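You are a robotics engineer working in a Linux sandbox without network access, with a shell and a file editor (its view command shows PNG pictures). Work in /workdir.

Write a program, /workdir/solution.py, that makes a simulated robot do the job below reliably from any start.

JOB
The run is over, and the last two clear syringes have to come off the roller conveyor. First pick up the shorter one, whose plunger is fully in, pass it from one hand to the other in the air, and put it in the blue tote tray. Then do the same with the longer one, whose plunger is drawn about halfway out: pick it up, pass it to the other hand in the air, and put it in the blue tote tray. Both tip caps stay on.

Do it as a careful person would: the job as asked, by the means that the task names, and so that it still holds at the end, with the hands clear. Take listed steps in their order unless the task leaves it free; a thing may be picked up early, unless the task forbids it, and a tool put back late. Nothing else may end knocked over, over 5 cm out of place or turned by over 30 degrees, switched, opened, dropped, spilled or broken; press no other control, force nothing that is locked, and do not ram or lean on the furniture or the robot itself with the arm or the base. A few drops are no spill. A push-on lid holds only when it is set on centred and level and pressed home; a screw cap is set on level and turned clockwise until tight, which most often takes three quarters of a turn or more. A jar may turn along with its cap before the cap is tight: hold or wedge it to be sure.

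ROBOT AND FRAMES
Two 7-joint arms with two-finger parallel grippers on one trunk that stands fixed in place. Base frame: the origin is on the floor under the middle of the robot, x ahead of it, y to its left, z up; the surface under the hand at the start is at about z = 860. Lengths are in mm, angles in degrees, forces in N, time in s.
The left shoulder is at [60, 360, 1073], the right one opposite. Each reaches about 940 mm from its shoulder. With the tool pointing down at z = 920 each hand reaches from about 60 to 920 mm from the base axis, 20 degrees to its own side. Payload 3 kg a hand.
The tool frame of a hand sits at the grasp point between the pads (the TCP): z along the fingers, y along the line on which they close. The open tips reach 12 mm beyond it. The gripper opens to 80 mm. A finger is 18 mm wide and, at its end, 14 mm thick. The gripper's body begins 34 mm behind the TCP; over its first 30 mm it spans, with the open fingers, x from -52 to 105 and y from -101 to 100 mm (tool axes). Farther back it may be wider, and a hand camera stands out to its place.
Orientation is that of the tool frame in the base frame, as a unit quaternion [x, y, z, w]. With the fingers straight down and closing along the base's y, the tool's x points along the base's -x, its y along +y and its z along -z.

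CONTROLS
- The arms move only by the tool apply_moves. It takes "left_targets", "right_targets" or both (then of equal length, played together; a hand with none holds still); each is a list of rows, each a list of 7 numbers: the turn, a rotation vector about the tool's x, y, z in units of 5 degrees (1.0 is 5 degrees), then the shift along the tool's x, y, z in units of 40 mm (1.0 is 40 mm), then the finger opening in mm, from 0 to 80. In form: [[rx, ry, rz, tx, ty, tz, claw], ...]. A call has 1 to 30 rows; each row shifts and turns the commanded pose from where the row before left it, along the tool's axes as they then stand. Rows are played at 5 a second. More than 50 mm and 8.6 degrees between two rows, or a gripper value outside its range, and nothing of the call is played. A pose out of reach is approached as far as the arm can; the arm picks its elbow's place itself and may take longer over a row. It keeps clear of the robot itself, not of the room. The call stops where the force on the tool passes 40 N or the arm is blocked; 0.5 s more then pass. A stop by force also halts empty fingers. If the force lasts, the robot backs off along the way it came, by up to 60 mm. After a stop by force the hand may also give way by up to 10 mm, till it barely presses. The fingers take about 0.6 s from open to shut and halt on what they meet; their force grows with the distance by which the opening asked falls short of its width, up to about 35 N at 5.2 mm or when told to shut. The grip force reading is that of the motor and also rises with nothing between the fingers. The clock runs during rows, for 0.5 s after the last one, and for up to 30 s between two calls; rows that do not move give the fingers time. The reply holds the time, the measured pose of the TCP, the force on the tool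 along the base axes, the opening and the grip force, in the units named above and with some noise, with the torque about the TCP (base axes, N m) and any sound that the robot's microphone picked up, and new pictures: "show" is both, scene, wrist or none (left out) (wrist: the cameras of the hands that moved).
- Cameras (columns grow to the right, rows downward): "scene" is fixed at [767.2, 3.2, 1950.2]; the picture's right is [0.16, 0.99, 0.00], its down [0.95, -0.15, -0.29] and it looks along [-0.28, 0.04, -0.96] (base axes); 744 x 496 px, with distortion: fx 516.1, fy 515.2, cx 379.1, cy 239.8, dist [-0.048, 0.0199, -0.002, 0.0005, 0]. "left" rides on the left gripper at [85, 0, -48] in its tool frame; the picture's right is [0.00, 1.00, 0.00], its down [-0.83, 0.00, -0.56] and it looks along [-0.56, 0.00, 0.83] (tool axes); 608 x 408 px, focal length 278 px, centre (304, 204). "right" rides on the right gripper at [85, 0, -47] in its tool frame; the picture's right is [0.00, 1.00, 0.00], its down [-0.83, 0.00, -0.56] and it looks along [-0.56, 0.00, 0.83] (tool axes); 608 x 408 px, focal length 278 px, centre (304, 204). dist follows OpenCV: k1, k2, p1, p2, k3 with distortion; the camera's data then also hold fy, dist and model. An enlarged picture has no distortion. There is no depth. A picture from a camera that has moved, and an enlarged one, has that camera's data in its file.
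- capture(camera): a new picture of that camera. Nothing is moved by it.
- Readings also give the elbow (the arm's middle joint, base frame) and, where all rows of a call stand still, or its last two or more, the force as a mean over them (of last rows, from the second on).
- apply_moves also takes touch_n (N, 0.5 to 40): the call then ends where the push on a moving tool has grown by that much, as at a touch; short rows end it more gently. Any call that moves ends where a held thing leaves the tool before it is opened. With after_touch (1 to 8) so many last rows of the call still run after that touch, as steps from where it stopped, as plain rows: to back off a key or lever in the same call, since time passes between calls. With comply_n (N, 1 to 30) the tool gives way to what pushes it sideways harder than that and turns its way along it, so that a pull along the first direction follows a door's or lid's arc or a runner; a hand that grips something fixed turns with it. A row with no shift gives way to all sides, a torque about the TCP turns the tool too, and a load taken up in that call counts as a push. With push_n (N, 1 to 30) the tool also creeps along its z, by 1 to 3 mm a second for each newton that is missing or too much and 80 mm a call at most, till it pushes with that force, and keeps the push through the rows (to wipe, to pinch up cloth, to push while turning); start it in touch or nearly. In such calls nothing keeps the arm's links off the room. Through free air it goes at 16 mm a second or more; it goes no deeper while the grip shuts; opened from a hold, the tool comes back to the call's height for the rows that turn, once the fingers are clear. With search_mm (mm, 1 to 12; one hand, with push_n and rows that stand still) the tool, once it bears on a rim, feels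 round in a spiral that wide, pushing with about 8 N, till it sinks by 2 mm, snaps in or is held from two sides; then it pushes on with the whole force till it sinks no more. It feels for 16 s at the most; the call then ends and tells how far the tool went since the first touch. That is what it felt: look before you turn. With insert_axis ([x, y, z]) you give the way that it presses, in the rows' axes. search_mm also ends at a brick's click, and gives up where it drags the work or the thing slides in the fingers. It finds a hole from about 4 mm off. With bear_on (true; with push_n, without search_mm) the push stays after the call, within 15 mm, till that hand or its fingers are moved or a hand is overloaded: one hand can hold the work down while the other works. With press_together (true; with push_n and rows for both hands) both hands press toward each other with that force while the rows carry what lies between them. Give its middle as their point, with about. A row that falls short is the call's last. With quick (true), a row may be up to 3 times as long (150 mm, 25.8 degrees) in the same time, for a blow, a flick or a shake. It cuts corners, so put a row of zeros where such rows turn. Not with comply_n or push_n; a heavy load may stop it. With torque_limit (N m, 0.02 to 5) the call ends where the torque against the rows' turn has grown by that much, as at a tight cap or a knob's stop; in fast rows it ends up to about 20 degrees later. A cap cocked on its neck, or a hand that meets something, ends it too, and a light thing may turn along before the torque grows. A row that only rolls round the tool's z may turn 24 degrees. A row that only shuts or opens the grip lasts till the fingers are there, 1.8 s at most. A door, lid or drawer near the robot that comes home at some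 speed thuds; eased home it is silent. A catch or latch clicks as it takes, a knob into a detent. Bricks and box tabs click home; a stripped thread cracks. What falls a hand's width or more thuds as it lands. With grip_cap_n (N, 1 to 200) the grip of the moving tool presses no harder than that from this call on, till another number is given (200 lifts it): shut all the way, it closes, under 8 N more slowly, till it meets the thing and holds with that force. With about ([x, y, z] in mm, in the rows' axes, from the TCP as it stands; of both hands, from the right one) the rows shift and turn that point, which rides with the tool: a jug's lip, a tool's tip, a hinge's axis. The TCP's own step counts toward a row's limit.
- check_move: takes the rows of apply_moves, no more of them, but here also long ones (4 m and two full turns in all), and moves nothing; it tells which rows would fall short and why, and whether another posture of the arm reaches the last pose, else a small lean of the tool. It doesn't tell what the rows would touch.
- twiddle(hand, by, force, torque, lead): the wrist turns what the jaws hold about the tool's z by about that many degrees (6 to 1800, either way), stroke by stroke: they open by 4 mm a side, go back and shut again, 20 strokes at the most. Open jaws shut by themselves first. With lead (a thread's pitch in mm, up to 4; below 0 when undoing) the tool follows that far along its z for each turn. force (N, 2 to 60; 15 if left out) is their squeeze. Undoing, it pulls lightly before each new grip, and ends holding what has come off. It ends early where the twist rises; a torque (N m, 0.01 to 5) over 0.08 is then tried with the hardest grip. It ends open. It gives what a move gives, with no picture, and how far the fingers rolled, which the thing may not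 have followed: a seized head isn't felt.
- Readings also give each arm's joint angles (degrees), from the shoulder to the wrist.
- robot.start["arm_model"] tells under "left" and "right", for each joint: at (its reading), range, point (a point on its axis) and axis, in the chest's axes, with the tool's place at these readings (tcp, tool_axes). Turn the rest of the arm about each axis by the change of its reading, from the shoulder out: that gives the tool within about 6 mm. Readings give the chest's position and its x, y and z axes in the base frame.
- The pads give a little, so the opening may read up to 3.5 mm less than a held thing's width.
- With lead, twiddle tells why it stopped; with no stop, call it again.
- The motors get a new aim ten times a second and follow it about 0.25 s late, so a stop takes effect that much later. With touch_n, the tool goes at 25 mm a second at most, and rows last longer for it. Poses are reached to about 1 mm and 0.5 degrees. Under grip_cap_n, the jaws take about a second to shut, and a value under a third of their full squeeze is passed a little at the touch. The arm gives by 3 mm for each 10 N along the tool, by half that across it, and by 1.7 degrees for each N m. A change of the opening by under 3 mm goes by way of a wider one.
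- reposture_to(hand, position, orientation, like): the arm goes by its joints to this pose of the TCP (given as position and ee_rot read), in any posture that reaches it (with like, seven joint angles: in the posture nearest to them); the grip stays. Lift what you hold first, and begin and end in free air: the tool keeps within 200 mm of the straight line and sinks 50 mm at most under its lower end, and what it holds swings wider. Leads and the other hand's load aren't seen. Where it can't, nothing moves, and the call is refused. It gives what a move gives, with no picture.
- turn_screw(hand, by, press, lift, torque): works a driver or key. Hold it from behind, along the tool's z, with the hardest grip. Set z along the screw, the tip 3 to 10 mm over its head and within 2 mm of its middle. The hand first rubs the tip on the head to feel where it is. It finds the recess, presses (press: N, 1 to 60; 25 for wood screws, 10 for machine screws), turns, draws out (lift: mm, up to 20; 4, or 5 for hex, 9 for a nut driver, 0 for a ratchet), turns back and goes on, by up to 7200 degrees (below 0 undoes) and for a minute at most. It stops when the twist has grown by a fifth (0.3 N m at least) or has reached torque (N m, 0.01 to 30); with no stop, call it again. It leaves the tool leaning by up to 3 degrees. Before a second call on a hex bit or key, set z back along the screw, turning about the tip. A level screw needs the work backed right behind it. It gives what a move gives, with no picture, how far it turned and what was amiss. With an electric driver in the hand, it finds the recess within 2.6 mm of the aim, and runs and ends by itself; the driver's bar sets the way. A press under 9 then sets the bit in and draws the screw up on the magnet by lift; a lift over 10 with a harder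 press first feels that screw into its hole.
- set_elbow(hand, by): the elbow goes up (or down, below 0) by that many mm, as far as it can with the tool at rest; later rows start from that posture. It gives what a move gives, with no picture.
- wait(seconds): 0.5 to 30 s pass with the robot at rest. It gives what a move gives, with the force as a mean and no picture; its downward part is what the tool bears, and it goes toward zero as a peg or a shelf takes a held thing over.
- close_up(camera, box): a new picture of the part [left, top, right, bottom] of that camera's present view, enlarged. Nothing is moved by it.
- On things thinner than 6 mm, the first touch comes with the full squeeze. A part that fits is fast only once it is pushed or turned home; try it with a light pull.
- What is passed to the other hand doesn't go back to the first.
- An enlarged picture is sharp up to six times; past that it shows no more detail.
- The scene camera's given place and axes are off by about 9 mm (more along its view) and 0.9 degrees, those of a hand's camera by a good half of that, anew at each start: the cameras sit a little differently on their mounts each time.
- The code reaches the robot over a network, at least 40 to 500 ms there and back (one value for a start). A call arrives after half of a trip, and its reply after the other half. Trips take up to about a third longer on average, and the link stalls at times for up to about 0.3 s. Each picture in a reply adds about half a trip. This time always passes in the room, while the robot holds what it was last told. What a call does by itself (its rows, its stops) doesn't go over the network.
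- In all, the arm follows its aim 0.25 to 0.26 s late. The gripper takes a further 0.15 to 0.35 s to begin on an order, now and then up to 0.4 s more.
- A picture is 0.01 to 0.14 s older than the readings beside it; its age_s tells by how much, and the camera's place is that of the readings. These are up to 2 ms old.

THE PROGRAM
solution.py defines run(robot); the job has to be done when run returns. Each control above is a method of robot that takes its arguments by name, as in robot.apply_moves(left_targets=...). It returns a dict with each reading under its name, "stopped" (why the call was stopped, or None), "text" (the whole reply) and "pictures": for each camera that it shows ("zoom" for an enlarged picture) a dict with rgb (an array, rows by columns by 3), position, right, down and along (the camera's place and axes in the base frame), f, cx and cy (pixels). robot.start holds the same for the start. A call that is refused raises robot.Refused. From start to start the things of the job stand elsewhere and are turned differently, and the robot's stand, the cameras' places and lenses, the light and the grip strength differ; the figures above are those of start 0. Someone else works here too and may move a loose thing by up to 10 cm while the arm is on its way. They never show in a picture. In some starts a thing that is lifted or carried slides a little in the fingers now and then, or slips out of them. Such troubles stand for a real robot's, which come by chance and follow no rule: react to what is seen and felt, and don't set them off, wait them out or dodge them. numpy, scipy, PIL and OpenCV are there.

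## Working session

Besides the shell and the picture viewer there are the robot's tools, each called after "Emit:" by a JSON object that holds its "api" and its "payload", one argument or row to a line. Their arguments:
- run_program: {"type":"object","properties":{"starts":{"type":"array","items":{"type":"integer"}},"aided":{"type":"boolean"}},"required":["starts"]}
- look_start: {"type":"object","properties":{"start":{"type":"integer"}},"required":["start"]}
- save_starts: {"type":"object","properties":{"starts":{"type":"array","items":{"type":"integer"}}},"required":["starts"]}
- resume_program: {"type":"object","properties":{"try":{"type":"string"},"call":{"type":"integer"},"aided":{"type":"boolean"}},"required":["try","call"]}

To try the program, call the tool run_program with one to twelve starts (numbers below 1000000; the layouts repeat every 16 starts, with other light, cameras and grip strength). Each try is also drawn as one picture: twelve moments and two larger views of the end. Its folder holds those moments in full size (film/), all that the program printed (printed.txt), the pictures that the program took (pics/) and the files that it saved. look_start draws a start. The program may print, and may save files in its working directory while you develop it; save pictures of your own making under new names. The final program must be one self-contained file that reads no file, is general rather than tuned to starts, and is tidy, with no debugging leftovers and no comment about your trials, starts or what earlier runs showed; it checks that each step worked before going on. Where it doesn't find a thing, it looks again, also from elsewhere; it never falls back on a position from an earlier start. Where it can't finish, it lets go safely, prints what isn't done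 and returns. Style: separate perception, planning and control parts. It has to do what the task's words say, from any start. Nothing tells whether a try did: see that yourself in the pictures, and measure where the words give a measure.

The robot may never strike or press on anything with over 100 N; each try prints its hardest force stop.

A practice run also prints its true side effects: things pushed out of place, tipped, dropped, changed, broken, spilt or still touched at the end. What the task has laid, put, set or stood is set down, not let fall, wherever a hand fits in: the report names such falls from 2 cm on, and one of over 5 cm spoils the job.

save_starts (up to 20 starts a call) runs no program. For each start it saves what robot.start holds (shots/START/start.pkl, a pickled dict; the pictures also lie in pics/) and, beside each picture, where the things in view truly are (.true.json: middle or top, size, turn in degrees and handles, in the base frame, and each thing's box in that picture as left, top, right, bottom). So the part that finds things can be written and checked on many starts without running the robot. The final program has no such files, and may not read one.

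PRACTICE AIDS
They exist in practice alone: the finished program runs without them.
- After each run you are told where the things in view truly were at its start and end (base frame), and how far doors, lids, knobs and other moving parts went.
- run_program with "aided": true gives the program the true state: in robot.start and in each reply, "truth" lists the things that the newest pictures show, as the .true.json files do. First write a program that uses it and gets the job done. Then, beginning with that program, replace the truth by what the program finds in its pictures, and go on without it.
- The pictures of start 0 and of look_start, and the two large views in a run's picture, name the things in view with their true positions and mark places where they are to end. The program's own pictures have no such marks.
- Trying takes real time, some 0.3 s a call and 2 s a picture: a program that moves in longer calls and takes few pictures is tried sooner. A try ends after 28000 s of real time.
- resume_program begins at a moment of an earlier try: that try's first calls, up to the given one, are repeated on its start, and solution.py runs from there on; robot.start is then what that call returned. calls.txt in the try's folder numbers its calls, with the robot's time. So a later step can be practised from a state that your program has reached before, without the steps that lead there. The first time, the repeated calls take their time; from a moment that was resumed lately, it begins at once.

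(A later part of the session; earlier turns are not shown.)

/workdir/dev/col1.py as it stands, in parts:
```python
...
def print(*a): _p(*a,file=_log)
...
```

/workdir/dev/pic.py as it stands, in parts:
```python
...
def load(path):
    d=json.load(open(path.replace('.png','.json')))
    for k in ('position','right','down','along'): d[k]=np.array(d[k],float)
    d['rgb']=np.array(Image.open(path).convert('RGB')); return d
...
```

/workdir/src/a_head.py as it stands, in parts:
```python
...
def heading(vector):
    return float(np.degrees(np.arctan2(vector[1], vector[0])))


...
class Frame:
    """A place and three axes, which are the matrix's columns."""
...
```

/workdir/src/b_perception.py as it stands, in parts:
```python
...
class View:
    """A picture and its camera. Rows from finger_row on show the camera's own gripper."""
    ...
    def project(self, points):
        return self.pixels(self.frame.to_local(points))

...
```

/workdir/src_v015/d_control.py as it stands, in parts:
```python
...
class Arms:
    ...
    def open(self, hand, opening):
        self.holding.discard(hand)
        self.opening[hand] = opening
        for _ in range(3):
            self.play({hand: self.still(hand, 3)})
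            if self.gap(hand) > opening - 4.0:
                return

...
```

```bash
cd /workdir; cat src/e_job.py; cat dev/hook.py dev/drop.py dev/collect.py dev/ds.py dev/tp.py
```

```text
# ---------------------------------------------------------------------------------------------------------------------
# The job
# ---------------------------------------------------------------------------------------------------------------------

KINDS = ('shorter', 'longer')
SEARCH_Z = TABLE_Z + 22.0
LIKELY, SURE, CLEAR = 0.4, 0.55, 0.65


class Job:
    def __init__(self, robot):
        self.robot = robot
        self.arms = Arms(robot)
        self.correction = {}
        self.tray = None
        self.first_scene = None
        self.sighted = {}       # where each kind of syringe was last seen
        self.laid = {}          # the syringes that lie in the tray, in the tray's frame
        self.capped = {}        # whether their tip caps were seen
        self.carried = None     # the syringe in hand, in the tool's frame
        self.conveyor = None    # the conveyor's direction, if the carried syringe came out of one of its grooves

    # Looking

    def look(self, hand):
        return hand_view(self.arms.picture(hand), hand, self.correction[hand])

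    def scene(self):
        """A picture from the scene camera, with the empty hands out of its way."""
        for hand in HANDS:
            if hand not in self.arms.holding:
                self.arms.park(hand)
        return View(self.robot.capture(camera='scene')['pictures']['scene'])

    def sweep(self, near=None):
        """Pictures from the hands, which together cover all that is in reach."""
        for hand, viewpoint in [] if self.arms.holding else search_poses(near):
            self.arms.park(OTHER[hand])
            self.arms.travel(hand, viewpoint)
            yield self.look(hand)

    def note_syringes(self, view):
        found = [syringe for syringe in find_syringes(view, SEARCH_Z) if syringe.quality > LIKELY]
        for syringe in reversed(found):
            if syringe.quality > SURE or syringe.kind not in self.sighted:
                self.sighted[syringe.kind] = syringe
        return found

    def in_tray(self):
        return [replace(syringe, frame=self.tray.frame.carry(syringe.frame)) for syringe in self.laid.values()]

    def update_tray(self, tray):
        """Take a new sighting of the tray, keeping its two ends apart."""
        if self.tray and tray.frame.axes[:, 0] @ self.tray.frame.axes[:, 0] < 0:
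            tray = replace(tray, frame=tray.frame.changed([0, 0, 0, 0, 0, 180]))
        self.tray = tray

    def search_tray(self, views):
        for view in itertools.chain(views, self.sweep()):
            tray = find_tray(view)
            if tray and tray.quality > 0.5:
                return self.update_tray(tray)
        raise Stuck('the blue tray was not found')

    def prepare(self):
        """Calibrate both hand cameras, and get a first idea of where the tray and the syringes are."""
        start = self.robot.start
        for hand in HANDS:
            self.arms.opening[hand] = PICK_OPENING
        self.arms.glide({hand: parking_pose(hand) for hand in HANDS}, 40.0, settle=2)
        readings = [start, self.arms.picture(*HANDS)]
        for hand in HANDS:
            self.arms.raise_elbow(hand)
            change, quality = calibrate_camera(readings, hand)
            self.correction[hand] = change if quality > 0.3 else np.zeros(6)
        self.first_scene = self.scene()
        left, right = (hand_view(start, hand, self.correction[hand]) for hand in HANDS)
        self.search_tray([left, right, self.first_scene])
        for view in (self.first_scene, View(start['pictures']['scene']), right):
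            if len(self.sighted) < len(KINDS):
                self.note_syringes(view)

    def hints(self, kind, near):
        """Places worth a closer look, from ever more pictures. near is where the syringe was lost, if it was."""
        if kind in self.sighted:
            yield self.sighted.pop(kind)
        scene = self.scene()
        changes = find_changes(self.first_scene, scene, SEARCH_Z)
        if near is not None:
            changes.sort(key=lambda change: flat_distance(change.frame.origin, near))
        yield from [syringe for syringe in self.note_syringes(scene) if syringe.kind == kind]
        yield from [change for change in changes if flat_gap(change.frame.origin[None], self.in_tray()) > 8.0]
        for view in self.sweep(near):
            yield from [syringe for syringe in self.note_syringes(view) if syringe.kind == kind]

    def recognise(self, view, kind, hint):
        """The syringe of this kind in a picture taken above the hint, or None."""
        found = [] if hint.stray else [syringe for syringe in self.note_syringes(view) if syringe.kind == kind]
        best = refit_lying(view, found[0]) if found else None
        if best is None or best.quality < CLEAR:
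            best = refit_stray(view, best or hint)
        return best if best.kind == kind and best.quality > SURE else None

    def locate(self, kind, hands, near):
        """Find the syringe and hover over it with the first of these hands that reaches it."""
        for hint in self.hints(kind, near):
            for _ in range(3):
                hand = next((hand for hand in hands if within_reach(hand, hint.frame.origin)), None)
                if hand is None:
                    break
                self.arms.park(OTHER[hand])
                self.arms.opening[hand] = PICK_OPENING
                self.arms.travel(hand, hover_pose(hand, hint))
                hint = self.recognise(self.look(hand), kind, hint)
                if hint is None:
                    break
                if self.arms.is_at(hand, hover_pose(hand, hint), 40.0):
                    return hand, hint
        raise Stuck('it was not found within reach')

    # Picking up

    def pick_up(self, hand, syringe, station):
        arms = self.arms
        above = shifted(grasp_pose(hand, syringe, station), UP * 36.0)
        arms.move(hand, shifted(above, UP * 35.0), 20.0)
        if arms.feel_down(hand, above, 5.0, 4.0):
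            raise Setback('something was in the way of the hand')
        closer = refit_lying(self.look(hand), syringe)
        if closer.quality < SURE or flat_distance(closer.point(station), syringe.point(station)) > 12.0:
            raise Setback('it was no longer where it had been seen')
        grasp = grasp_pose(hand, closer, station)
        arms.move(hand, shifted(grasp, UP * 28.0), 8.0, tolerance=1.8)
        arms.feel_down(hand, shifted(grasp, UP * (GRIP_DEPTH - 1.0)))
        depth = arms.tool(hand).origin[2] - grasp.origin[2]
        if depth > 17.0 or not arms.close(hand, LIGHT_GRIP):
            raise Setback('the fingers did not get hold of the barrel')
        self.carried = replace(closer, frame=upright(arms.tool(hand).relative(closer.frame)))
        self.conveyor = grasp.axes[:, 1] if depth > 7.0 else None
        if self.conveyor is not None:
            self.deepen_grip(hand)
        if not arms.close(hand, FULL_GRIP):
            raise Setback('the fingers did not get hold of the barrel')
        arms.rise(hand, CARRY_Z, 10.0)
        self.measure_grip(hand, self.look(hand))

    def deepen_grip(self, hand):
        """In a groove the fingertips only reach the barrel's middle: stand it on the next roller and slide down."""
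        arms = self.arms
        touch = arms.tool(hand)
        toward_tray = np.sign((self.tray.frame.origin - touch.origin) @ self.conveyor)
        crest = shifted(touch, self.conveyor * toward_tray * ROLLER_PITCH / 2)
        arms.glide({hand: shifted(touch, UP * 13.0)}, 4.0)
        arms.glide({hand: shifted(crest, UP * 13.0)}, 6.0)
        arms.feel_down(hand, shifted(crest, UP * -6.0), 2.0, 8.0)
        held = self.carried.frame
        origin = np.array([held.origin[0], 0.0, 2.0])
        self.carried = replace(self.carried, frame=Frame(origin, held.axes))

    def measure_grip(self, hand, view):
        self.carried = replace(self.carried, frame=refit_held(view, self.arms.tool(hand), self.carried.frame))

    # Passing

    def carry_to_tray(self, hand):
        for waypoint in carry_route(self.arms.tool(hand), self.tray, self.conveyor):
            self.arms.move(hand, waypoint, 25.0, tolerance=40.0)
        self.conveyor = None
        self.arms.raise_elbow(hand)
        self.measure_grip(hand, self.look(hand))

    def pass_over(self, giver):
        """Both hands turn level and face each other; the giver opens only once the other hand has the barrel."""
        arms, taker = self.arms, OTHER[giver]
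        arms.move(giver, offer_pose(giver, self.tray), 15.0, tolerance=15.0)
        take = take_pose(arms.tool(giver), self.carried.frame)
        arms.opening[taker] = PASS_OPENING
        arms.move(taker, shifted(take, take.axes[:, 2] * -130.0), tolerance=15.0)
        arms.move(taker, shifted(take, take.axes[:, 2] * -40.0), 25.0, tolerance=3.0)
        take = take_pose(arms.tool(giver), self.carried.frame)
        arms.move(taker, take, 8.0, tolerance=2.0)
        if not arms.close(taker, FULL_GRIP):
            raise Setback(f'the {taker} hand did not get hold of it')
        held = arms.tool(taker).relative(arms.tool(giver).carry(self.carried.frame))
        self.carried = replace(self.carried, frame=upright(held))
        arms.open(giver, PASS_OPENING)

    # Laying down

    def survey_tray(self, hand):
        """Look into the tray from above, and bring its place and that of the syringes in it up to date."""
        for _ in range(4):
            self.arms.move(hand, tray_look_pose(hand, self.tray, self.in_tray()), 25.0, tolerance=60.0)
            view = self.look(hand)
            tray = find_tray(view)
            if tray is None:
                self.search_tray([self.scene()])
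                continue
            moved = flat_distance(tray.frame.origin, self.tray.frame.origin)
            self.update_tray(tray)
            if tray.quality > 0.5 and moved < 50.0:
                return view
        raise Stuck('the blue tray could not be seen clearly')

    def find_in_tray(self, view, expected):
        """The syringe in the tray's frame, or None if the picture does not show it in the tray."""
        found = [refit_lying(view, expected)]
        if found[0].quality < SURE:
            found = find_syringes(view, TRAY_FLOOR_Z + 11.0, 5)
        for syringe in found:
            if syringe.kind == expected.kind and syringe.quality > LIKELY and self.tray.room(syringe.spine()) > -3.0:
                return replace(syringe, frame=self.tray.frame.relative(syringe.frame))
        return None

    def lay_down(self, hand):
        """Set the carried syringe down in the tray, and give its place there."""
        arms = self.arms
        for _ in range(4):
            view = self.survey_tray(hand)
            self.measure_grip(hand, view)
            for syringe in self.in_tray():
                self.laid[syringe.kind] = self.find_in_tray(view, syringe) or self.laid[syringe.kind]
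            slot = slot_pose(hand, self.tray, self.carried, self.in_tray())
            arms.move(hand, at_height(slot, TRAY_RIM_Z + 42.0), 20.0, tolerance=3.0)
            if tray_is_at(self.look(hand), self.tray) and self.touch_down(hand, slot):
                place = arms.tool(hand).carry(self.carried.frame)
                self.let_go(hand)
                return replace(self.carried, frame=place)
            arms.rise(hand, CARRY_Z)
        raise Stuck('no free place on the floor of the tray was reached')

    def touch_down(self, hand, slot):
        """Lower the syringe till it rests, and tell whether that is at the height of the slot."""
        arms = self.arms
        touched = (arms.feel_down(hand, shifted(slot, UP * 16.0), 3.0, 2.5)
                   or arms.feel_down(hand, shifted(slot, UP * -10.0)))
        if touched and 7.0 < arms.tool(hand).origin[2] - slot.origin[2] < 26.0:
            arms.close(hand, LIGHT_GRIP)
            arms.feel_down(hand, shifted(slot, UP * -3.0), 1.0, 4.0)
        return touched and arms.tool(hand).origin[2] - slot.origin[2] < 14.0

    def let_go(self, hand):
        self.arms.open(hand, LAY_OPENING)
        self.arms.rise(hand, CARRY_Z, 12.0)

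    # The whole

    def clear_hands(self):
        """Open each empty hand, and take it away from the other hand and from the table."""
        arms = self.arms
        empty = [hand for hand in HANDS if hand not in arms.holding]
        level = [hand for hand in empty if not points_down(arms.tool(hand))]
        for hand in empty:
            if arms.opening[hand] < LAY_OPENING:
                arms.open(hand, PASS_OPENING if hand in level else PICK_OPENING)
            if hand in level:
                arms.draw_back(hand)
            arms.rise(hand, CARRY_Z)
        for hand in level:
            arms.park(hand)

    def confirm(self, hand, expected):
        """Check from above that the syringe lies in the tray, together with those that were laid there before."""
        view = self.survey_tray(hand)
        for syringe in [*self.in_tray(), expected]:
            lying = self.find_in_tray(view, syringe)
            if lying:
                self.laid[syringe.kind] = lying
                self.capped[syringe.kind] = cap_is_on(view, replace(lying, frame=self.tray.frame.carry(lying.frame)))
        if expected.kind not in self.laid:
            raise Setback('it was not seen in the tray')

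    def transfer(self, kind):
        """Pick up one syringe, pass it to the other hand, and lay it in the tray."""
        arms, near, passed = self.arms, None, False
        hands = ('right', 'left')
        hand = hands[0]
        for attempt in range(8):
            try:
                self.clear_hands()
                if not arms.holding:
                    hand, syringe = self.locate(kind, hands, near)
                    stations = free_stations(hand, syringe, self.tray, self.in_tray())
                    if passed and self.tray.room(syringe.spine()) > 0.0 and (not stations or attempt > 3):
                        return self.confirm(hand, syringe)
                    if not stations:
                        raise Stuck('there is no room for the fingers beside it')
                    self.pick_up(hand, syringe, stations[attempt // 2 % len(stations)])
                if self.conveyor is not None or not passed:
                    self.carry_to_tray(hand)
                if not passed:
                    self.pass_over(hand)
                    passed, hand = True, OTHER[hand]
                    hands = (hand,)
                    self.clear_hands()
                return self.confirm(hand, self.lay_down(hand))
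            except Setback as setback:
                print(f'The {kind} syringe: {setback}; trying again.')
                near = arms.tool(hand).origin
                self.sighted.pop(kind, None)
        raise Stuck('too many tries failed')

    def finish(self):
        """Set down whatever is still held, and take both hands away."""
        arms = self.arms
        for hand in sorted(arms.holding):
            arms.park(OTHER[hand])
            slot = slot_pose(hand, self.tray, self.carried, self.in_tray())
            arms.glide({hand: at_height(slot, LOOK_Z)}, 25.0)
            arms.glide({hand: at_height(arms.tool(hand), CARRY_Z)}, 20.0)
            self.touch_down(hand, at_height(arms.tool(hand), slot.origin[2]))
            self.let_go(hand)
        self.clear_hands()
        for hand in HANDS:
            arms.park(hand)


def run(robot):
    job = Job(robot)
    try:
        job.prepare()
        for kind in KINDS:
            job.transfer(kind)
    except (Stuck, Setback, robot.Refused) as trouble:
        print(f'Stopped: {trouble}.')
    try:
        job.finish()
    except (Setback, robot.Refused) as trouble:
        print(f'The hands could not be taken away: {trouble}.')
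    for kind in KINDS:
        if kind not in job.laid:
            print(f'Not done: the {kind} syringe has not been passed over and put in the tray.')
        else:
            cap = 'with its cap on' if job.capped[kind] else 'but its cap was not seen'
            print(f'The {kind} syringe is in the tray, {cap}.')


# dev logging
import time as _t, pickle as _pk
np.set_printoptions(precision=1,suppress=True,linewidth=200)
_log=open('log.txt','w',buffering=1)
def L(*a): print(*a,file=_log)
_n=[0]
class _R:
    def __init__(s,r): s._r=r; s.start=r.start; s.Refused=r.Refused
    def __getattr__(s,k):
        f=getattr(s._r,k)
        def g(**kw):
            _n[0]+=1
            try: r=f(**kw)
            except Exception as e: L(_n[0],k,'REFUSED',e); raise
            hs=[h for h in HANDS if h+'_targets' in kw or kw.get('hand')==h]
            o={a:b for a,b in kw.items() if not a.endswith('targets') and a not in('position','orientation','like')}
            for h in hs:
                L(f"{_n[0]} {k[:5]} {h[0]} n{len(kw.get(h+'_targets',[]))} t{r['clock']} p{np.array(r[h+'_position'])} g{r[h+'_finger_gap']} F{np.array(r[h+'_contact_force'])} J{np.round(r[h+'_joint angles']).astype(int)} E{np.round(r[h+'_elbow']).astype(int)}",o or '',('STOP '+r['stopped']) if r['stopped'] else '', 'HEARD' if 'heard' in r['text'] else '')
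            if r.get('pictures') and hs and r.get('truth'):
                T=tool_frame(r,hs[-1])
                for t in r['truth']:
                    if t['name']=='syringe':
                        q=T.to_local(t['centre']); L('   truth',*(('in',q) if np.linalg.norm(q)<60 else ('at',t['centre'])),t['yaw'],t['tilt'])
                    if t['name']=='blue tote tray': L('   truth tray',t['centre'],t['yaw'])
            if not hs: L(_n[0],k,o)
            if r.get('pictures'): _pk.dump({a:b for a,b in r.items() if a!='pictures'},open(f'r{_n[0]:03d}.pkl','wb'))
            return r
        return g
def _d(x):
    if isinstance(x,Syringe): return f'<{x.frame.origin} yaw{heading(x.frame.axes[:,0]):.0f} p{np.degrees(np.arcsin(x.frame.axes[2,0])):.0f} d{x.drawn:.0f} q{x.quality:.2f}>'
    if isinstance(x,Tray): return f'<T{x.frame.origin} yaw{heading(x.frame.axes[:,0]):.0f} q{x.quality:.2f}>'
    if isinstance(x,Frame): return f'<F{x.origin} ax{x.axes[:,0]*57.3}>'
    if isinstance(x,(list,tuple)): return '['+' '.join(map(_d,x))+']'
    if isinstance(x,float): return f'{x:.2f}'
    return str(x)
def _w(name):
    f=globals()[name]
    def g(*a,**k):
        r=f(*a,**k); L('   =',name,_d(r)); return r
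    globals()[name]=g
for _k in ('calibrate_camera','find_syringes','refit_lying','refit_stray','find_changes','free_stations','cap_is_on','refit_held','find_tray','tray_is_at','slot_pose'): _w(_k)
def _m(name):
    f=getattr(Job,name)
    def g(s,*a,**k):
        L('##',name,*[_d(x) for x in a])
        try: return f(s,*a,**k)
        except (Setback,Stuck) as e: L('!!',name,e); raise
    setattr(Job,name,g)
for _k in ('transfer','locate','pick_up','pass_over','lay_down','finish'): _m(_k)
_run=run
def run(robot): _run(_R(robot))


# dev: injected drops
_LAY={(384,441):0,(417,414):1,(532,239):2,(585,205):3,(359,532):4,(420,385):5,(332,-46):6,(562,361):7,(576,183):8,(478,321):9,(477,450):10,(410,533):11,(339,392):12,(516,201):13,(351,486):14,(443,497):15}
# layout: (phase, which entry into the phase, which long closed call, fraction)
_PLAN={0:('carry_to_tray',1,-1,0.35),1:('carry_to_tray',1,-1,0.6),2:('pick_up',1,-1,0.5),3:('pass_over',2,1,0.5),4:('pass_over',1,1,0.95),5:('lay_down',2,1,0.3),
       6:('carry_to_tray',2,-1,0.3),7:('carry_to_tray',2,1,0.5),8:('lay_down',1,1,0.9),9:('carry_to_tray',2,-1,0.15),10:('pick_up',2,-1,0.8),11:('carry_to_tray',2,-1,0.8),
       12:('lay_down',2,2,0.5),13:('pass_over',1,1,0.3),14:('carry_to_tray',1,-1,0.45),15:('lay_down',1,1,0.1)}
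_st={'phase':None,'count':{},'n':0,'done':False}
def _p(name):
    f=getattr(Job,name)
    def g(s,*a,**k):
        _st['phase']=name; _st['count'][name]=_st['count'].get(name,0)+1; _st['n']=0
        try: return f(s,*a,**k)
        finally: _st['phase']=None
    setattr(Job,name,g)
for _k in ('pick_up','carry_to_tray','pass_over','lay_down'): _p(_k)
def _net(R):
    f=Frame(np.zeros(3),np.eye(3))
    for r in R: f=f.changed([*(r[3:6]*40),*(r[:3]*5)])
    return f.origin
class _D:
    def __init__(s,r):
        s._r=r; s.start=r.start; s.Refused=r.Refused
        p=np.array(r.start['left_position'][:2]); s.plan=_PLAN[_LAY[min(_LAY,key=lambda k:np.linalg.norm(p-k))]]
    def __getattr__(s,k): return getattr(s._r,k)
    def apply_moves(s,**kw):
        ph,cnt,nth,fr=s.plan
        keys=[k for k in kw if k.endswith('targets')]
        if not _st['done'] and _st['phase']==ph and _st['count'][ph]==cnt and len(keys)==1:
            rows=kw[keys[0]]; R=np.array(rows); d=_net(R)
            if rows[0][6]==0 and len(rows)>=4 and np.linalg.norm(d)>50:
                _st['n']+=1
                last=(ph=='pick_up') or (ph=='carry_to_tray' and s.away(d,keys[0]))
                if _st['n']==nth or (nth<0 and last):
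                    _st['done']=True; k=max(int(len(rows)*fr)-2,0)
                    new=rows[:k]+[r[:6]+[30.0] for r in rows[k:k+4]]
                    s._r.apply_moves(**{keys[0]:new})
                    r=dict(s._r.apply_moves(**{keys[0]:[[0.0]*7]*4})); r['stopped']='stopped in row 1: the held thing left the tool'
                    L('DROP',s.plan); return r
        s.last=s._r.apply_moves(**kw); return s.last
    def away(s,d,key):
        v=tool_frame(s.last,key[:-8]); end=v.to_parent(d); return 420<end[0]<610 and abs(end[1])<210 and np.linalg.norm(d)>150
def run(robot): _run(_R(_D(robot)))


import pickle
def true_syringes(r):
    T=r['truth']; out=[]
    for t in T:
        if t['name']!='syringe': continue
        c=np.array(t['centre']); y,ti=np.radians(t['yaw']+90),np.radians(t['tilt']-90)
        ax=None
        for u in T:
            d=np.array(u['centre'])-c; n=np.linalg.norm(d)
            if u['name']=='tip cap' and 60<n<72: ax=-d/n; break
        if ax is None:
            for u in T:
                d=np.array(u['centre'])-c; n=np.linalg.norm(d)
                if u['name']=='syringe plunger' and (17<n<25 or 52<n<60) and abs(d[:2]@[np.cos(y),np.sin(y)])>0.85*n: ax=d/n; break
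        if ax is None: ax=np.array([np.cos(y),np.sin(y),0.0]); sure=False
        else: sure=True
        side=unit(np.cross(UP,ax)); out.append((Frame(c,np.column_stack([ax,side,np.cross(ax,side)])),sure))
    return out
def run(robot):
    job=Job(robot); job.prepare(); arms=job.arms; hand='right'
    rng=np.random.default_rng(int(abs(robot.start['left_position'][0])*10))
    places={k:job.sighted[k].frame.origin if k in job.sighted else None for k in KINDS}
    r=robot.capture(camera='scene'); first=r['pictures']['scene']; ts=sorted(true_syringes(r),key=lambda t:-t[0].origin[0])
    if len(ts)<2: ts=sorted(true_syringes(robot.start),key=lambda t:-t[0].origin[0])
    cur={'shorter':ts[0][0],'longer':ts[1][0]}; data=[]
    conveyor=np.cross(UP,cur['shorter'].axes[:,0]); home=cur['shorter'].origin
    def nearest(r,o):
        ts=true_syringes(r)
        return min(ts,key=lambda t:np.linalg.norm(t[0].origin-o)) if ts else (None,False)
    def pack(f): return (f.origin,f.axes)
    for i in range(11):
        kind=KINDS[(i//3)%2]; sy=Syringe(cur[kind],35.0*(kind=='longer'),1.0); rec={'kind':kind,'i':i}
        if i and data and data[-1].get('next') and data[-1]['next'][0]==kind: rec['scene']=data[-1]['next'][1]
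        try:
            arms.opening[hand]=PICK_OPENING
            for k in range(2):
                arms.travel(hand,shifted(hover_pose(hand,sy),rng.normal(0,1,3)*[12,12,5])); v=job.look(hand)
                f,sure=nearest(arms.reading,sy.frame.origin)
                turned=f.axes[:,0]@sy.frame.axes[:,0]<0.8
                if sure: sy=replace(sy,frame=f)
                if not(sure and turned): break
            rec['hover']=(arms.reading['pictures'][hand],pack(v.frame),pack(sy.frame),sure)
            st=(free_stations(hand,sy,job.tray,[Syringe(cur[k],20.0,1.0) for k in KINDS if k!=kind]) or [None])[0]
            if st is None: data.append(rec); print(i,'no room'); continue
            g=grasp_pose(hand,sy,st); arms.move(hand,shifted(g,UP*70),20.0); arms.feel_down(hand,shifted(g,UP*36+rng.normal(0,2,3)),5.0,4.0); v=job.look(hand)
            rec['near']=(arms.reading['pictures'][hand],pack(v.frame),pack(sy.frame),sure); data.append(rec)
            arms.move(hand,shifted(g,UP*28),8.0,2.0); arms.feel_down(hand,shifted(g,UP*-2.5))
            if not arms.close(hand,FULL_GRIP): print(i,'missed'); arms.open(hand,34.0); arms.rise(hand,CARRY_Z); continue
            arms.rise(hand,CARRY_Z,10.0)
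            a=carry_route(at_height(pose(home),CARRY_Z),job.tray,conveyor)[0].origin; b=job.tray.frame.origin
            p=a+(b-a)*rng.uniform(0.05,0.65)+conveyor*np.sign(conveyor[0])*rng.uniform(10,60); p[2]=CARRY_Z
            goal=pose(p,rng.uniform(-70,50)); arms.move(hand,goal,25.0,30.0); arms.move(hand,at_height(goal,945.0),25.0,30.0); arms.open(hand,34.0)
            arms.park(hand); r=robot.capture(camera='scene'); f,sure=nearest(r,p*[1,1,0]+[0,0,875])
            if f is None or np.linalg.norm(f.origin-cur[[k for k in KINDS if k!=kind][0]].origin)<8: print(i,'lost'); break
            cur[kind]=f; rec['next']=(kind,(r['pictures']['scene'],pack(f),sure))
        except Setback as e: print(i,e); job.clear_hands()
    pickle.dump((first,data),open('collected.pkl','wb'))
# dataset of hand pictures with true syringe frames, from aided runs
exec(open('/workdir/dev/tp.py').read())
import re,os
def cals(d):
    log=open(d+'/log.txt').read()
    return dict(zip(HANDS,[np.array([float(x) for x in m.split()]) for m in re.findall(r'calibrate_camera \[\[([^]]*)\]',log)]))
def shots(d,after_drop=True):
    log=open(d+'/log.txt').read(); cal=cals(d)
    m=re.search(r'DROP.*\n(\d+)',log); n0=int(m[1]) if m and after_drop else 0
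    files=[f for f in sorted(glob.glob(d+'/pics/*.png')) if not os.path.basename(f).startswith('000')]
    for f in sorted(glob.glob(d+'/r*.pkl')):
        n=int(f[-7:-4]); r=pickle.load(open(f,'rb'))
        if n<=n0: continue
        for h in HANDS:
            T=tool_frame(r,h)
            for g in files:
                if g.endswith(h+'.png'):
                    j=json.load(open(g.replace('.png','.json')))
                    if np.linalg.norm(T.to_local(j['position'])-[85,0,-47])<6 and abs(j.get('time_s',r['clock'])-r['clock'])<0.3:
                        r2=dict(r,pictures={h:pic(g)}); yield n,g,hand_view(r2,h,cal[h]),r2,h; break
def frames(r):
    out=[]
    for t in r.get('truth',[]):
        if t['name']=='syringe':
            y,ti=np.radians(t['yaw']),np.radians(t['tilt'])
            out.append((np.array(t['centre']),t['yaw'],t['tilt']))
    return out
if __name__=='__main__':
    tiles=[]
    for d,ns in (('/workdir/runs/017_start1',(28,)),('/workdir/runs/017_start3',(69,))):
        for n,g,v,r,h in shots(d):
            if n in ns:
                print(g,frames(r),json.load(open(g.replace('.png','.json'))).keys())
                rgb=r['pictures'][h]['rgb']
                tiles.append(rgb)
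    Image.fromarray(np.hstack(tiles)).save('/tmp/m.png')
import pickle,json,time,glob,sys
exec(open('/workdir/src/a_head.py').read()+open('/workdir/src/b_perception.py').read())
np.set_printoptions(precision=1,suppress=True,linewidth=170)
from PIL import Image
def pic(path):
    d=json.load(open(path.replace('.png','.json'))); d['rgb']=np.array(Image.open(path).convert('RGB')); return d
def truth(s):
    T=[]
    for f in ('scene','left','right'): T+=json.load(open(f'/workdir/shots/{s%16}/pics/000_{f}.true.json'))['things']
    tr=[t for t in T if t['name']=='blue tote tray'][0]
    sy=sorted({tuple(t['centre']) for t in T if t['name']=='syringe'},key=lambda c:-c[0])
    return tr,[np.array(c) for c in sy],(-90 if s%16==6 else -45)
def draw(view,rgb,sy,k=2):
    im=cv2.resize(np.ascontiguousarray(rgb),None,fx=k,fy=k,interpolation=cv2.INTER_CUBIC)
    for s in sy:
        if isinstance(s,Tray):
            P=s.frame.to_parent(np.array([[1,1,0],[1,-1,0],[-1,-1,0],[-1,1,0]])*[*TRAY_HALF,0]); 
            cv2.polylines(im,[np.round((view.project(P)+.5)*k).astype(np.int32)],True,(0,255,0),1); continue
        f=Frame(s.frame.origin,facing(view,s.frame.origin,s.frame.axes))
        for p in view.project(f.to_parent(SYRINGE_EDGES[:,:3])): cv2.circle(im,tuple(np.round((p+.5)*k-.5).astype(int)),1,(255,0,0),-1)
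        p=view.project(s.point(STOPPER_IN+s.drawn)); cv2.putText(im,'%.2f %d'%(s.quality,s.drawn),tuple(np.round(p*k+[14,0]).astype(int)),0,.5,(255,255,0),1)
    return im
```

```bash
cd /workdir; cat > dev/cd.py <<'EOF'
exec(open('/workdir/dev/tp.py').read())
def load_cases():
    out=[]
    for d in sorted(glob.glob('/workdir/runs/*/collected.pkl')):
        first,data=pickle.load(open(d,'rb'))
        for rec in data: out.append((d.split('/')[-2],first,rec))
    return out
def mkview(item):
    p,(o,a),(to,ta),sure=item
    v=View(p,Frame(o,a)); return v,Frame(to,ta),sure
EOF
python - <<'EOF'
exec(open('/workdir/dev/cd.py').read())
tiles=[]
for d,first,rec in load_cases():
    s=''
    for k in ('hover','near'):
        if k in rec:
            v,f,sure=mkview(rec[k]); s+=f' {k} {f.origin} yaw{heading(f.axes[:,0]):.0f} p{np.degrees(np.arcsin(f.axes[2,0])):.0f} {sure}'
    print(d,rec['i'],rec['kind'],s,'next' in rec)
    if 'hover' in rec and rec['i']:
        v,f,sure=mkview(rec['hover'])
        im=rec['hover'][0]['rgb'].copy(); cv2.putText(im,d[4:]+' %d'%rec['i'],(5,20),0,.7,(255,255,0),2)
        tiles.append(cv2.resize(im,None,fx=.66,fy=.66,interpolation=cv2.INTER_AREA))
while len(tiles)%5: tiles.append(tiles[0]*0)
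Image.fromarray(np.vstack([np.hstack(tiles[i:i+5]) for i in range(0,len(tiles),5)])).save('/tmp/m.png')
EOF
```

```text
018_start0 0 shorter  hover [ 735. -281.  890.] yaw-45 p-1 True near [ 735. -281.  890.] yaw-45 p-1 True True
018_start0 1 shorter  hover [650.  67. 871.] yaw-47 p3 True near [650.  67. 871.] yaw-47 p3 True True
018_start0 2 shorter  hover [662.  47. 871.] yaw-0 p3 True near [662.  47. 871.] yaw-0 p3 True False
018_start1 0 shorter  hover [ 664. -351.  890.] yaw-44 p-1 True near [ 664. -351.  890.] yaw-44 p-1 True True
018_start1 1 shorter  hover [467. -19. 871.] yaw29 p3 True near [467. -19. 871.] yaw29 p3 True True
018_start1 2 shorter  hover [438.   4. 871.] yaw78 p3 True near [438.   4. 871.] yaw78 p3 True True
018_start1 3 longer  hover [ 553. -465.  890.] yaw-45 p-0 True near [ 553. -465.  890.] yaw-45 p-0 True True
018_start1 4 longer  hover [ 606. -160.  878.] yaw-15 p10 True False
018_start1 5 longer  hover [ 606. -160.  878.] yaw-15 p10 True False
018_start1 6 shorter  hover [ 606. -160.  878.] yaw-15 p10 True near [ 606. -160.  878.] yaw-15 p10 True True
018_start1 7 shorter  hover [ 549. -109.  871.] yaw46 p3 True near [ 549. -109.  871.] yaw46 p3 True True
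018_start1 8 shorter  hover [ 575. -114.  871.] yaw-70 p3 True near [ 575. -114.  871.] yaw-70 p3 True True
018_start1 9 longer  hover [ 601. -161.  871.] yaw-136 p3 True near [ 601. -161.  871.] yaw-136 p3 True True
018_start1 10 longer  hover [ 614. -128.  871.] yaw-147 p3 True near [ 614. -128.  871.] yaw-147 p3 True True
018_start10 0 shorter  hover [ 699. -316.  890.] yaw-46 p-1 True near [ 699. -316.  890.] yaw-46 p-1 True True
018_start10 1 shorter  hover [585.   3. 871.] yaw-8 p3 True near [585.   3. 871.] yaw-8 p3 True True
018_start10 2 shorter  hover [603. -33. 871.] yaw51 p3 True near [603. -33. 871.] yaw51 p3 True True
018_start10 3 longer  hover [ 588. -429.  890.] yaw-44 p-0 True near [ 588. -429.  890.] yaw-44 p-0 True True
018_start10 4 longer  hover [599.  48. 871.] yaw-23 p3 True near [599.  48. 871.] yaw-23 p3 True True
018_start10 5 longer  hover [565.  63. 871.] yaw25 p3 True near [565.  63. 871.] yaw25 p3 True True
018_start10 6 shorter  hover [ 668. -118.  880.] yaw-77 p12 True near [ 668. -118.  880.] yaw-77 p12 True True
018_start10 7 shorter  hover [ 713. -130.  887.] yaw128 p-13 True near [ 713. -130.  887.] yaw128 p-13 True True
018_start10 8 shorter  hover [463.  23. 871.] yaw95 p3 True near [463.  23. 871.] yaw95 p3 True True
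018_start10 9 longer  hover [557.  42. 871.] yaw14 p3 True near [557.  42. 871.] yaw14 p3 True True
018_start10 10 longer  hover [648. -24. 871.] yaw-54 p3 True near [648. -24. 871.] yaw-54 p3 True True
018_start14 0 shorter  hover [ 664. -351.  890.] yaw-44 p-1 True near [ 664. -351.  890.] yaw-44 p-1 True False
```

View /tmp/m.png

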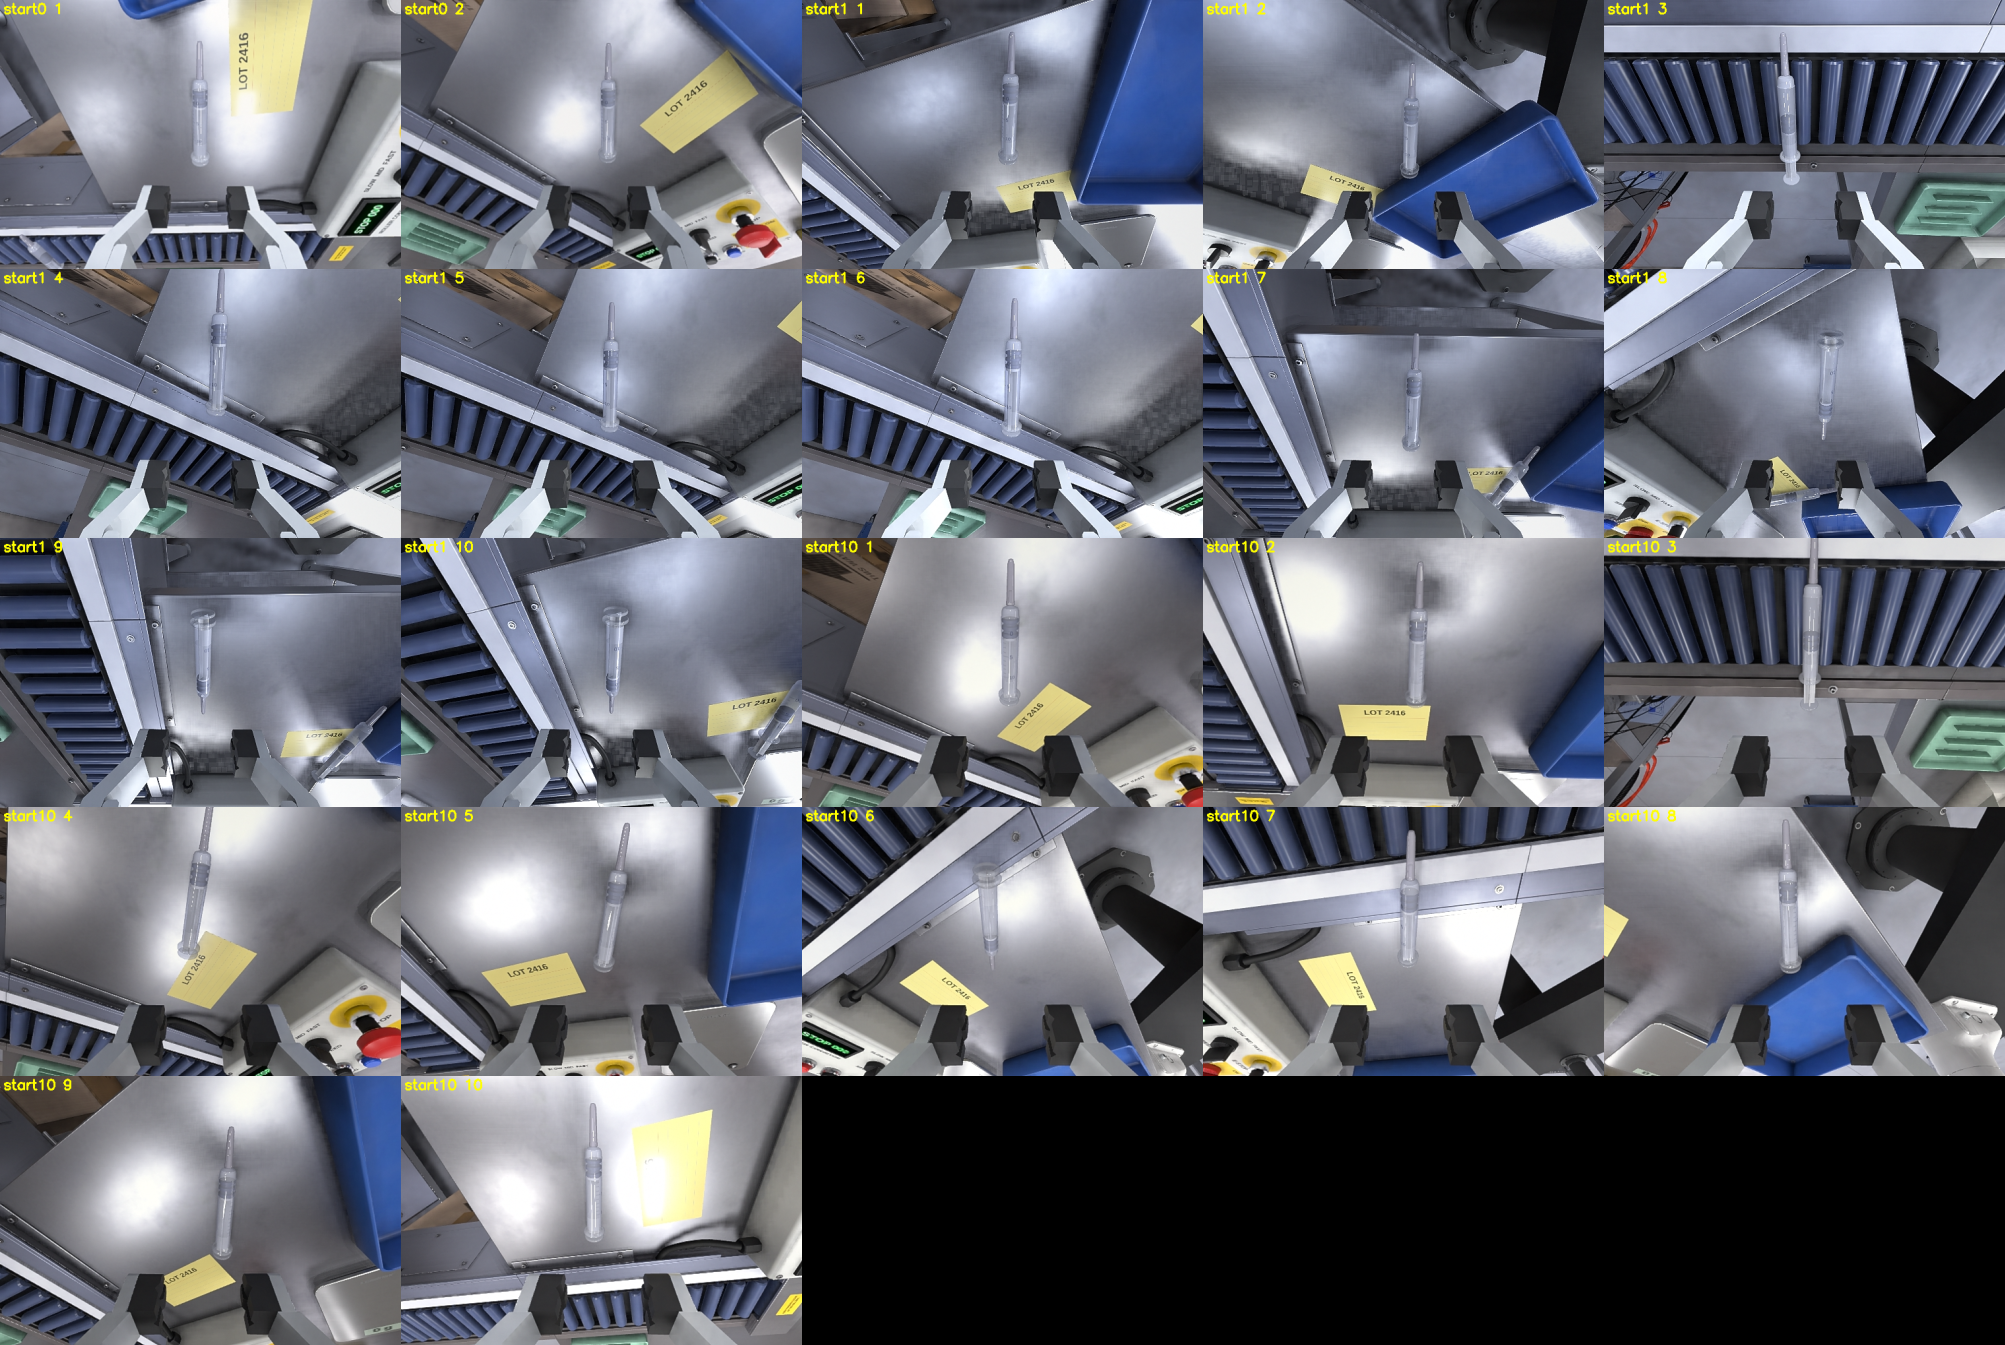

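```bash
cd /workdir; ls runs/018_start10 runs/018_start10/film | head -40; cat runs/018_start10/printed.txt; head -c 1500 runs/018_start10/calls.txt; ls runs/015_start106 | head -30
```

```text
runs/018_start10:
calls.txt
collected.pkl
film
film.png
pics
printed.txt
solution.py

runs/018_start10/film:
00_0s.png
01_21s.png
02_47s.png
03_81s.png
04_100s.png
05_129s.png
06_152s.png
07_187s.png
08_224s.png
09_301s.png
10_373s.png
11_415s.png
1 3.8 s apply_moves
2 4.6 s apply_moves
3 7.1 s reposture_to
4 7.9 s capture
5 15.8 s capture
6 20.6 s apply_moves
7 21.4 s apply_moves
8 27.6 s apply_moves
9 28.7 s reposture_to
10 29.5 s apply_moves
11 31.1 s apply_moves
12 33.3 s apply_moves
13 34.1 s apply_moves
14 34.9 s apply_moves
15 39.2 s apply_moves
16 40.8 s apply_moves
17 43.1 s apply_moves
18 46.5 s apply_moves
19 47.5 s apply_moves
20 49.0 s apply_moves
21 50.8 s apply_moves
22 53.1 s reposture_to
23 53.2 s capture
24 59.2 s apply_moves
25 60.4 s reposture_to
26 61.2 s apply_moves
27 67.5 s apply_moves
28 68.8 s reposture_to
29 69.6 s apply_moves
30 71.0 s apply_moves
31 73.0 s apply_moves
32 73.8 s apply_moves
33 74.8 s apply_moves
34 81.2 s apply_moves
35 82.9 s apply_moves
36 85.9 s apply_moves
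37 88.3 s apply_moves
38 89.2 s apply_moves
39 90.6 s apply_moves
40 92.4 s apply_moves
41 94.8 s reposture_to
42 94.8 s capture
43 98.3 s apply_moves
44 99.9 s reposture_to
45 100.7 s apply_moves
46 101.5 s apply_moves
47 102.3 s apply_moves
48 103.8 s apply_moves
49 106.0 s apply_moves
50 106.7 s apply_moves
51 107.6 s apply_moves
52 114.1 s apply_moves
53 115.7 s apply_moves
54 118.7 s apply_moves
55 121.6 s apply_moves
56 122.6 s apply_moves
57 124.2 s apply_moves
58 125.9 s apply_moves
59 128.6 s reposture_to
60 128.6 s capture
61 130.6 s apply_moves
62 131.8 s reposture_to
63 132.6 s apply_moves
64 134.1 s apply_moves
65 136.0 s apply_moves
66 136.8 s apply_moves
67 137.7 s apply_moves
68 142.1 s apply_moves
69 1calls.txt
film
film.png
log.txt
pics
printed.txt
r002.pkl
r007.pkl
r009.pkl
r018.pkl
r022.pkl
r032.pkl
r034.pkl
r040.pkl
r044.pkl
r046.pkl
r055.pkl
r059.pkl
r069.pkl
r071.pkl
r077.pkl
solution.py
```

```bash
cd /workdir; ls runs/018_start10/pics | head -80; python - <<'EOF'
import json,glob
for f in sorted(glob.glob('/workdir/runs/018_start10/pics/*.true.json'))[:60]:
    T=json.load(open(f))['things']
    print(f[-25:],[(t['name'][-7:],[round(x) for x in t['centre']]) for t in T if 'syringe' in t['name']])
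EOF
```

```text
000_left.json
000_left.png
000_right.json
000_right.png
000_scene.json
000_scene.png
002_left.json
002_left.png
002_right.json
002_right.png
005_scene.json
005_scene.png
006_scene.json
006_scene.png
008_right.json
008_right.png
013_right.json
013_right.png
017_right.json
017_right.png
030_scene.json
030_scene.png
034_right.json
034_right.png
038_right.json
038_right.png
042_right.json
042_right.png
055_scene.json
055_scene.png
059_right.json
059_right.png
061_right.json
061_right.png
065_right.json
065_right.png
078_scene.json
078_scene.png
081_right.json
081_right.png
085_right.json
085_right.png
097_scene.json
097_scene.png
100_right.json
100_right.png
104_right.json
104_right.png
116_scene.json
116_scene.png
119_right.json
119_right.png
123_right.json
123_right.png
134_scene.json
134_scene.png
137_right.json
137_right.png
140_right.json
140_right.png
144_right.json
144_right.png
157_scene.json
157_scene.png
160_right.json
160_right.png
162_right.json
162_right.png
165_right.json
165_right.png
176_scene.json
176_scene.png
179_right.json
179_right.png
181_right.json
181_right.png
184_right.json
184_right.png
195_scene.json
195_scene.png
```

```bash
cd /workdir; python - <<'EOF'
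exec(open('/workdir/dev/cd.py').read())
tiles=[]
for d,first,rec in load_cases():
    if d=='018_start10' and rec['i'] in (3,4,5,6):
        im=rec['next'][1][0]['rgb']; v=View(rec['next'][1][0]); c=v.project(np.array([600,-150,870.])).astype(int)
        t=im[c[1]-90:c[1]+90,c[0]-170:c[0]+170]
        tiles.append(cv2.resize(np.ascontiguousarray(t),None,fx=2.8,fy=2.8,interpolation=cv2.INTER_CUBIC))
Image.fromarray(np.vstack([np.hstack(tiles[i:i+2]) for i in range(0,4,2)])).save('/tmp/m.png')
EOF
```

```text
(no output)
```

View /tmp/m.png

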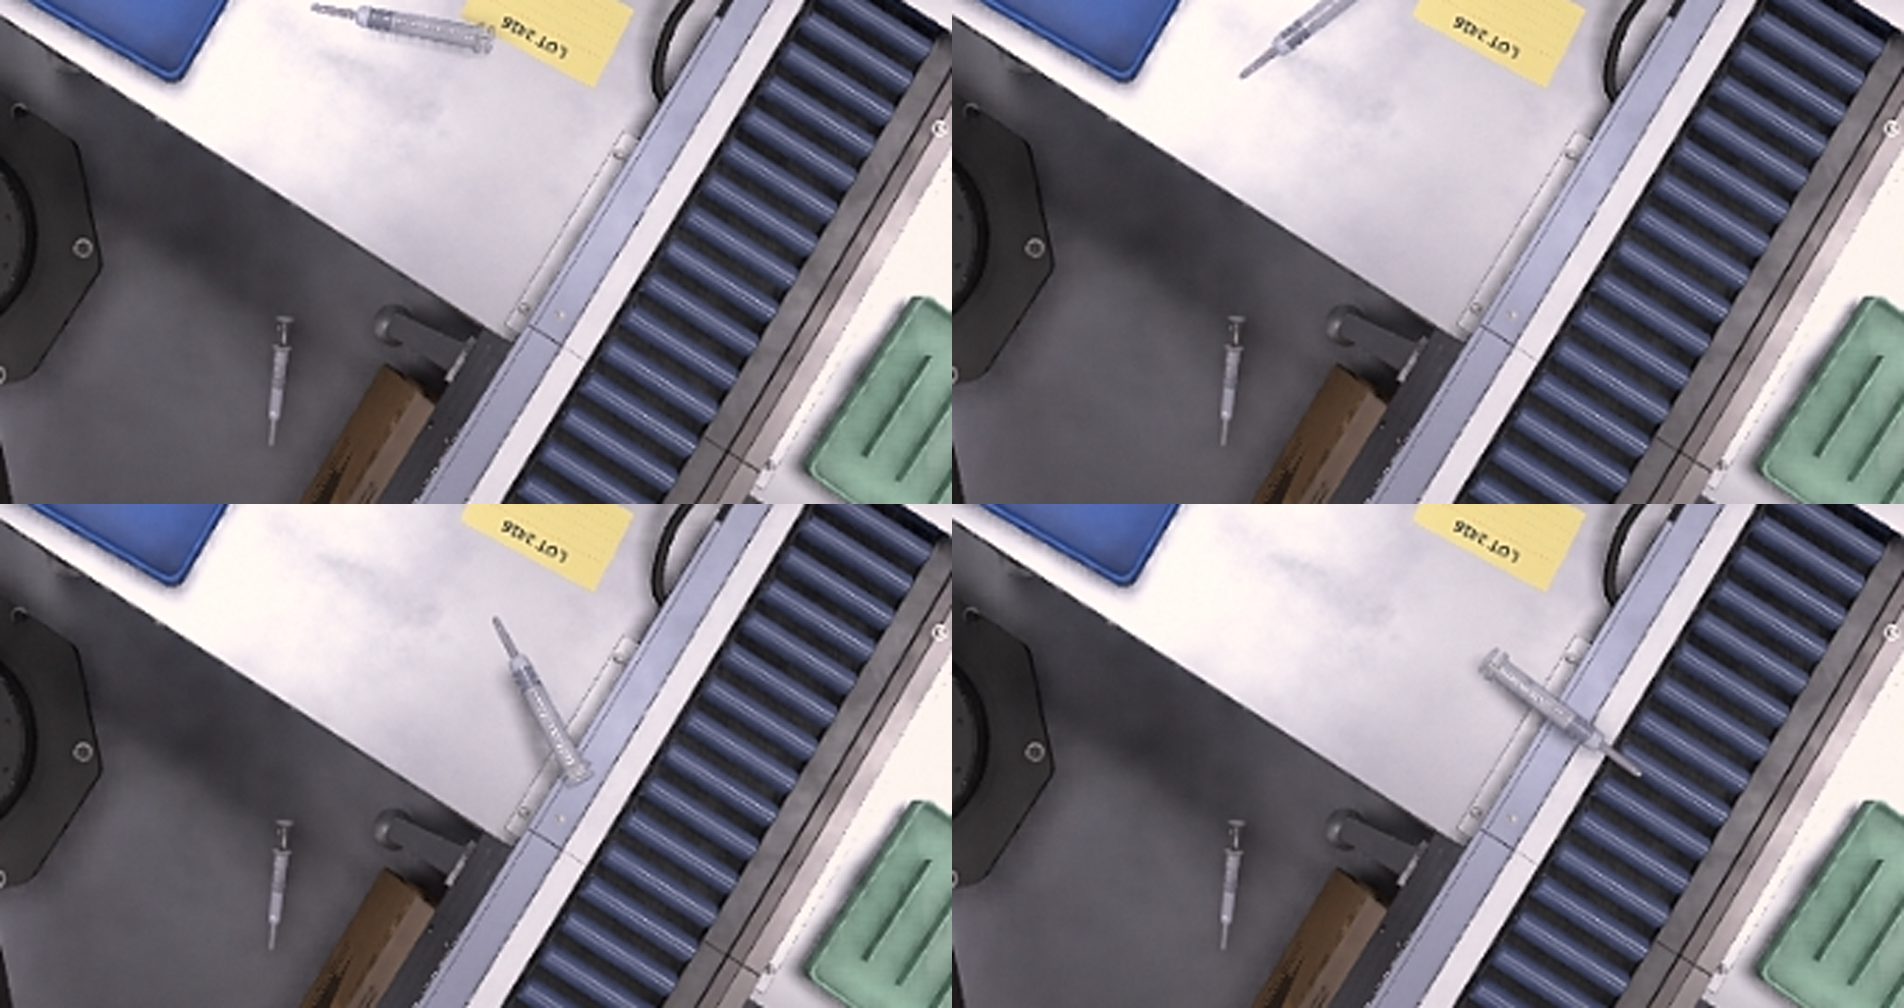

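```bash
cd /workdir; python - <<'EOF'
exec(open('/workdir/dev/cd.py').read())
tiles=[]
for d,first,rec in load_cases():
    if d=='018_start1' and rec['i'] in (2,3,6,9):
        im=rec['next'][1][0]['rgb']; v=View(rec['next'][1][0]); c=v.project(np.array([540,-170,870.])).astype(int)
        t=im[c[1]-90:c[1]+90,c[0]-170:c[0]+170]
        tiles.append(cv2.resize(np.ascontiguousarray(t),None,fx=2.8,fy=2.8,interpolation=cv2.INTER_CUBIC))
Image.fromarray(np.vstack([np.hstack(tiles[i:i+2]) for i in range(0,4,2)])).save('/tmp/m.png')
EOF
```

```text
(no output)
```

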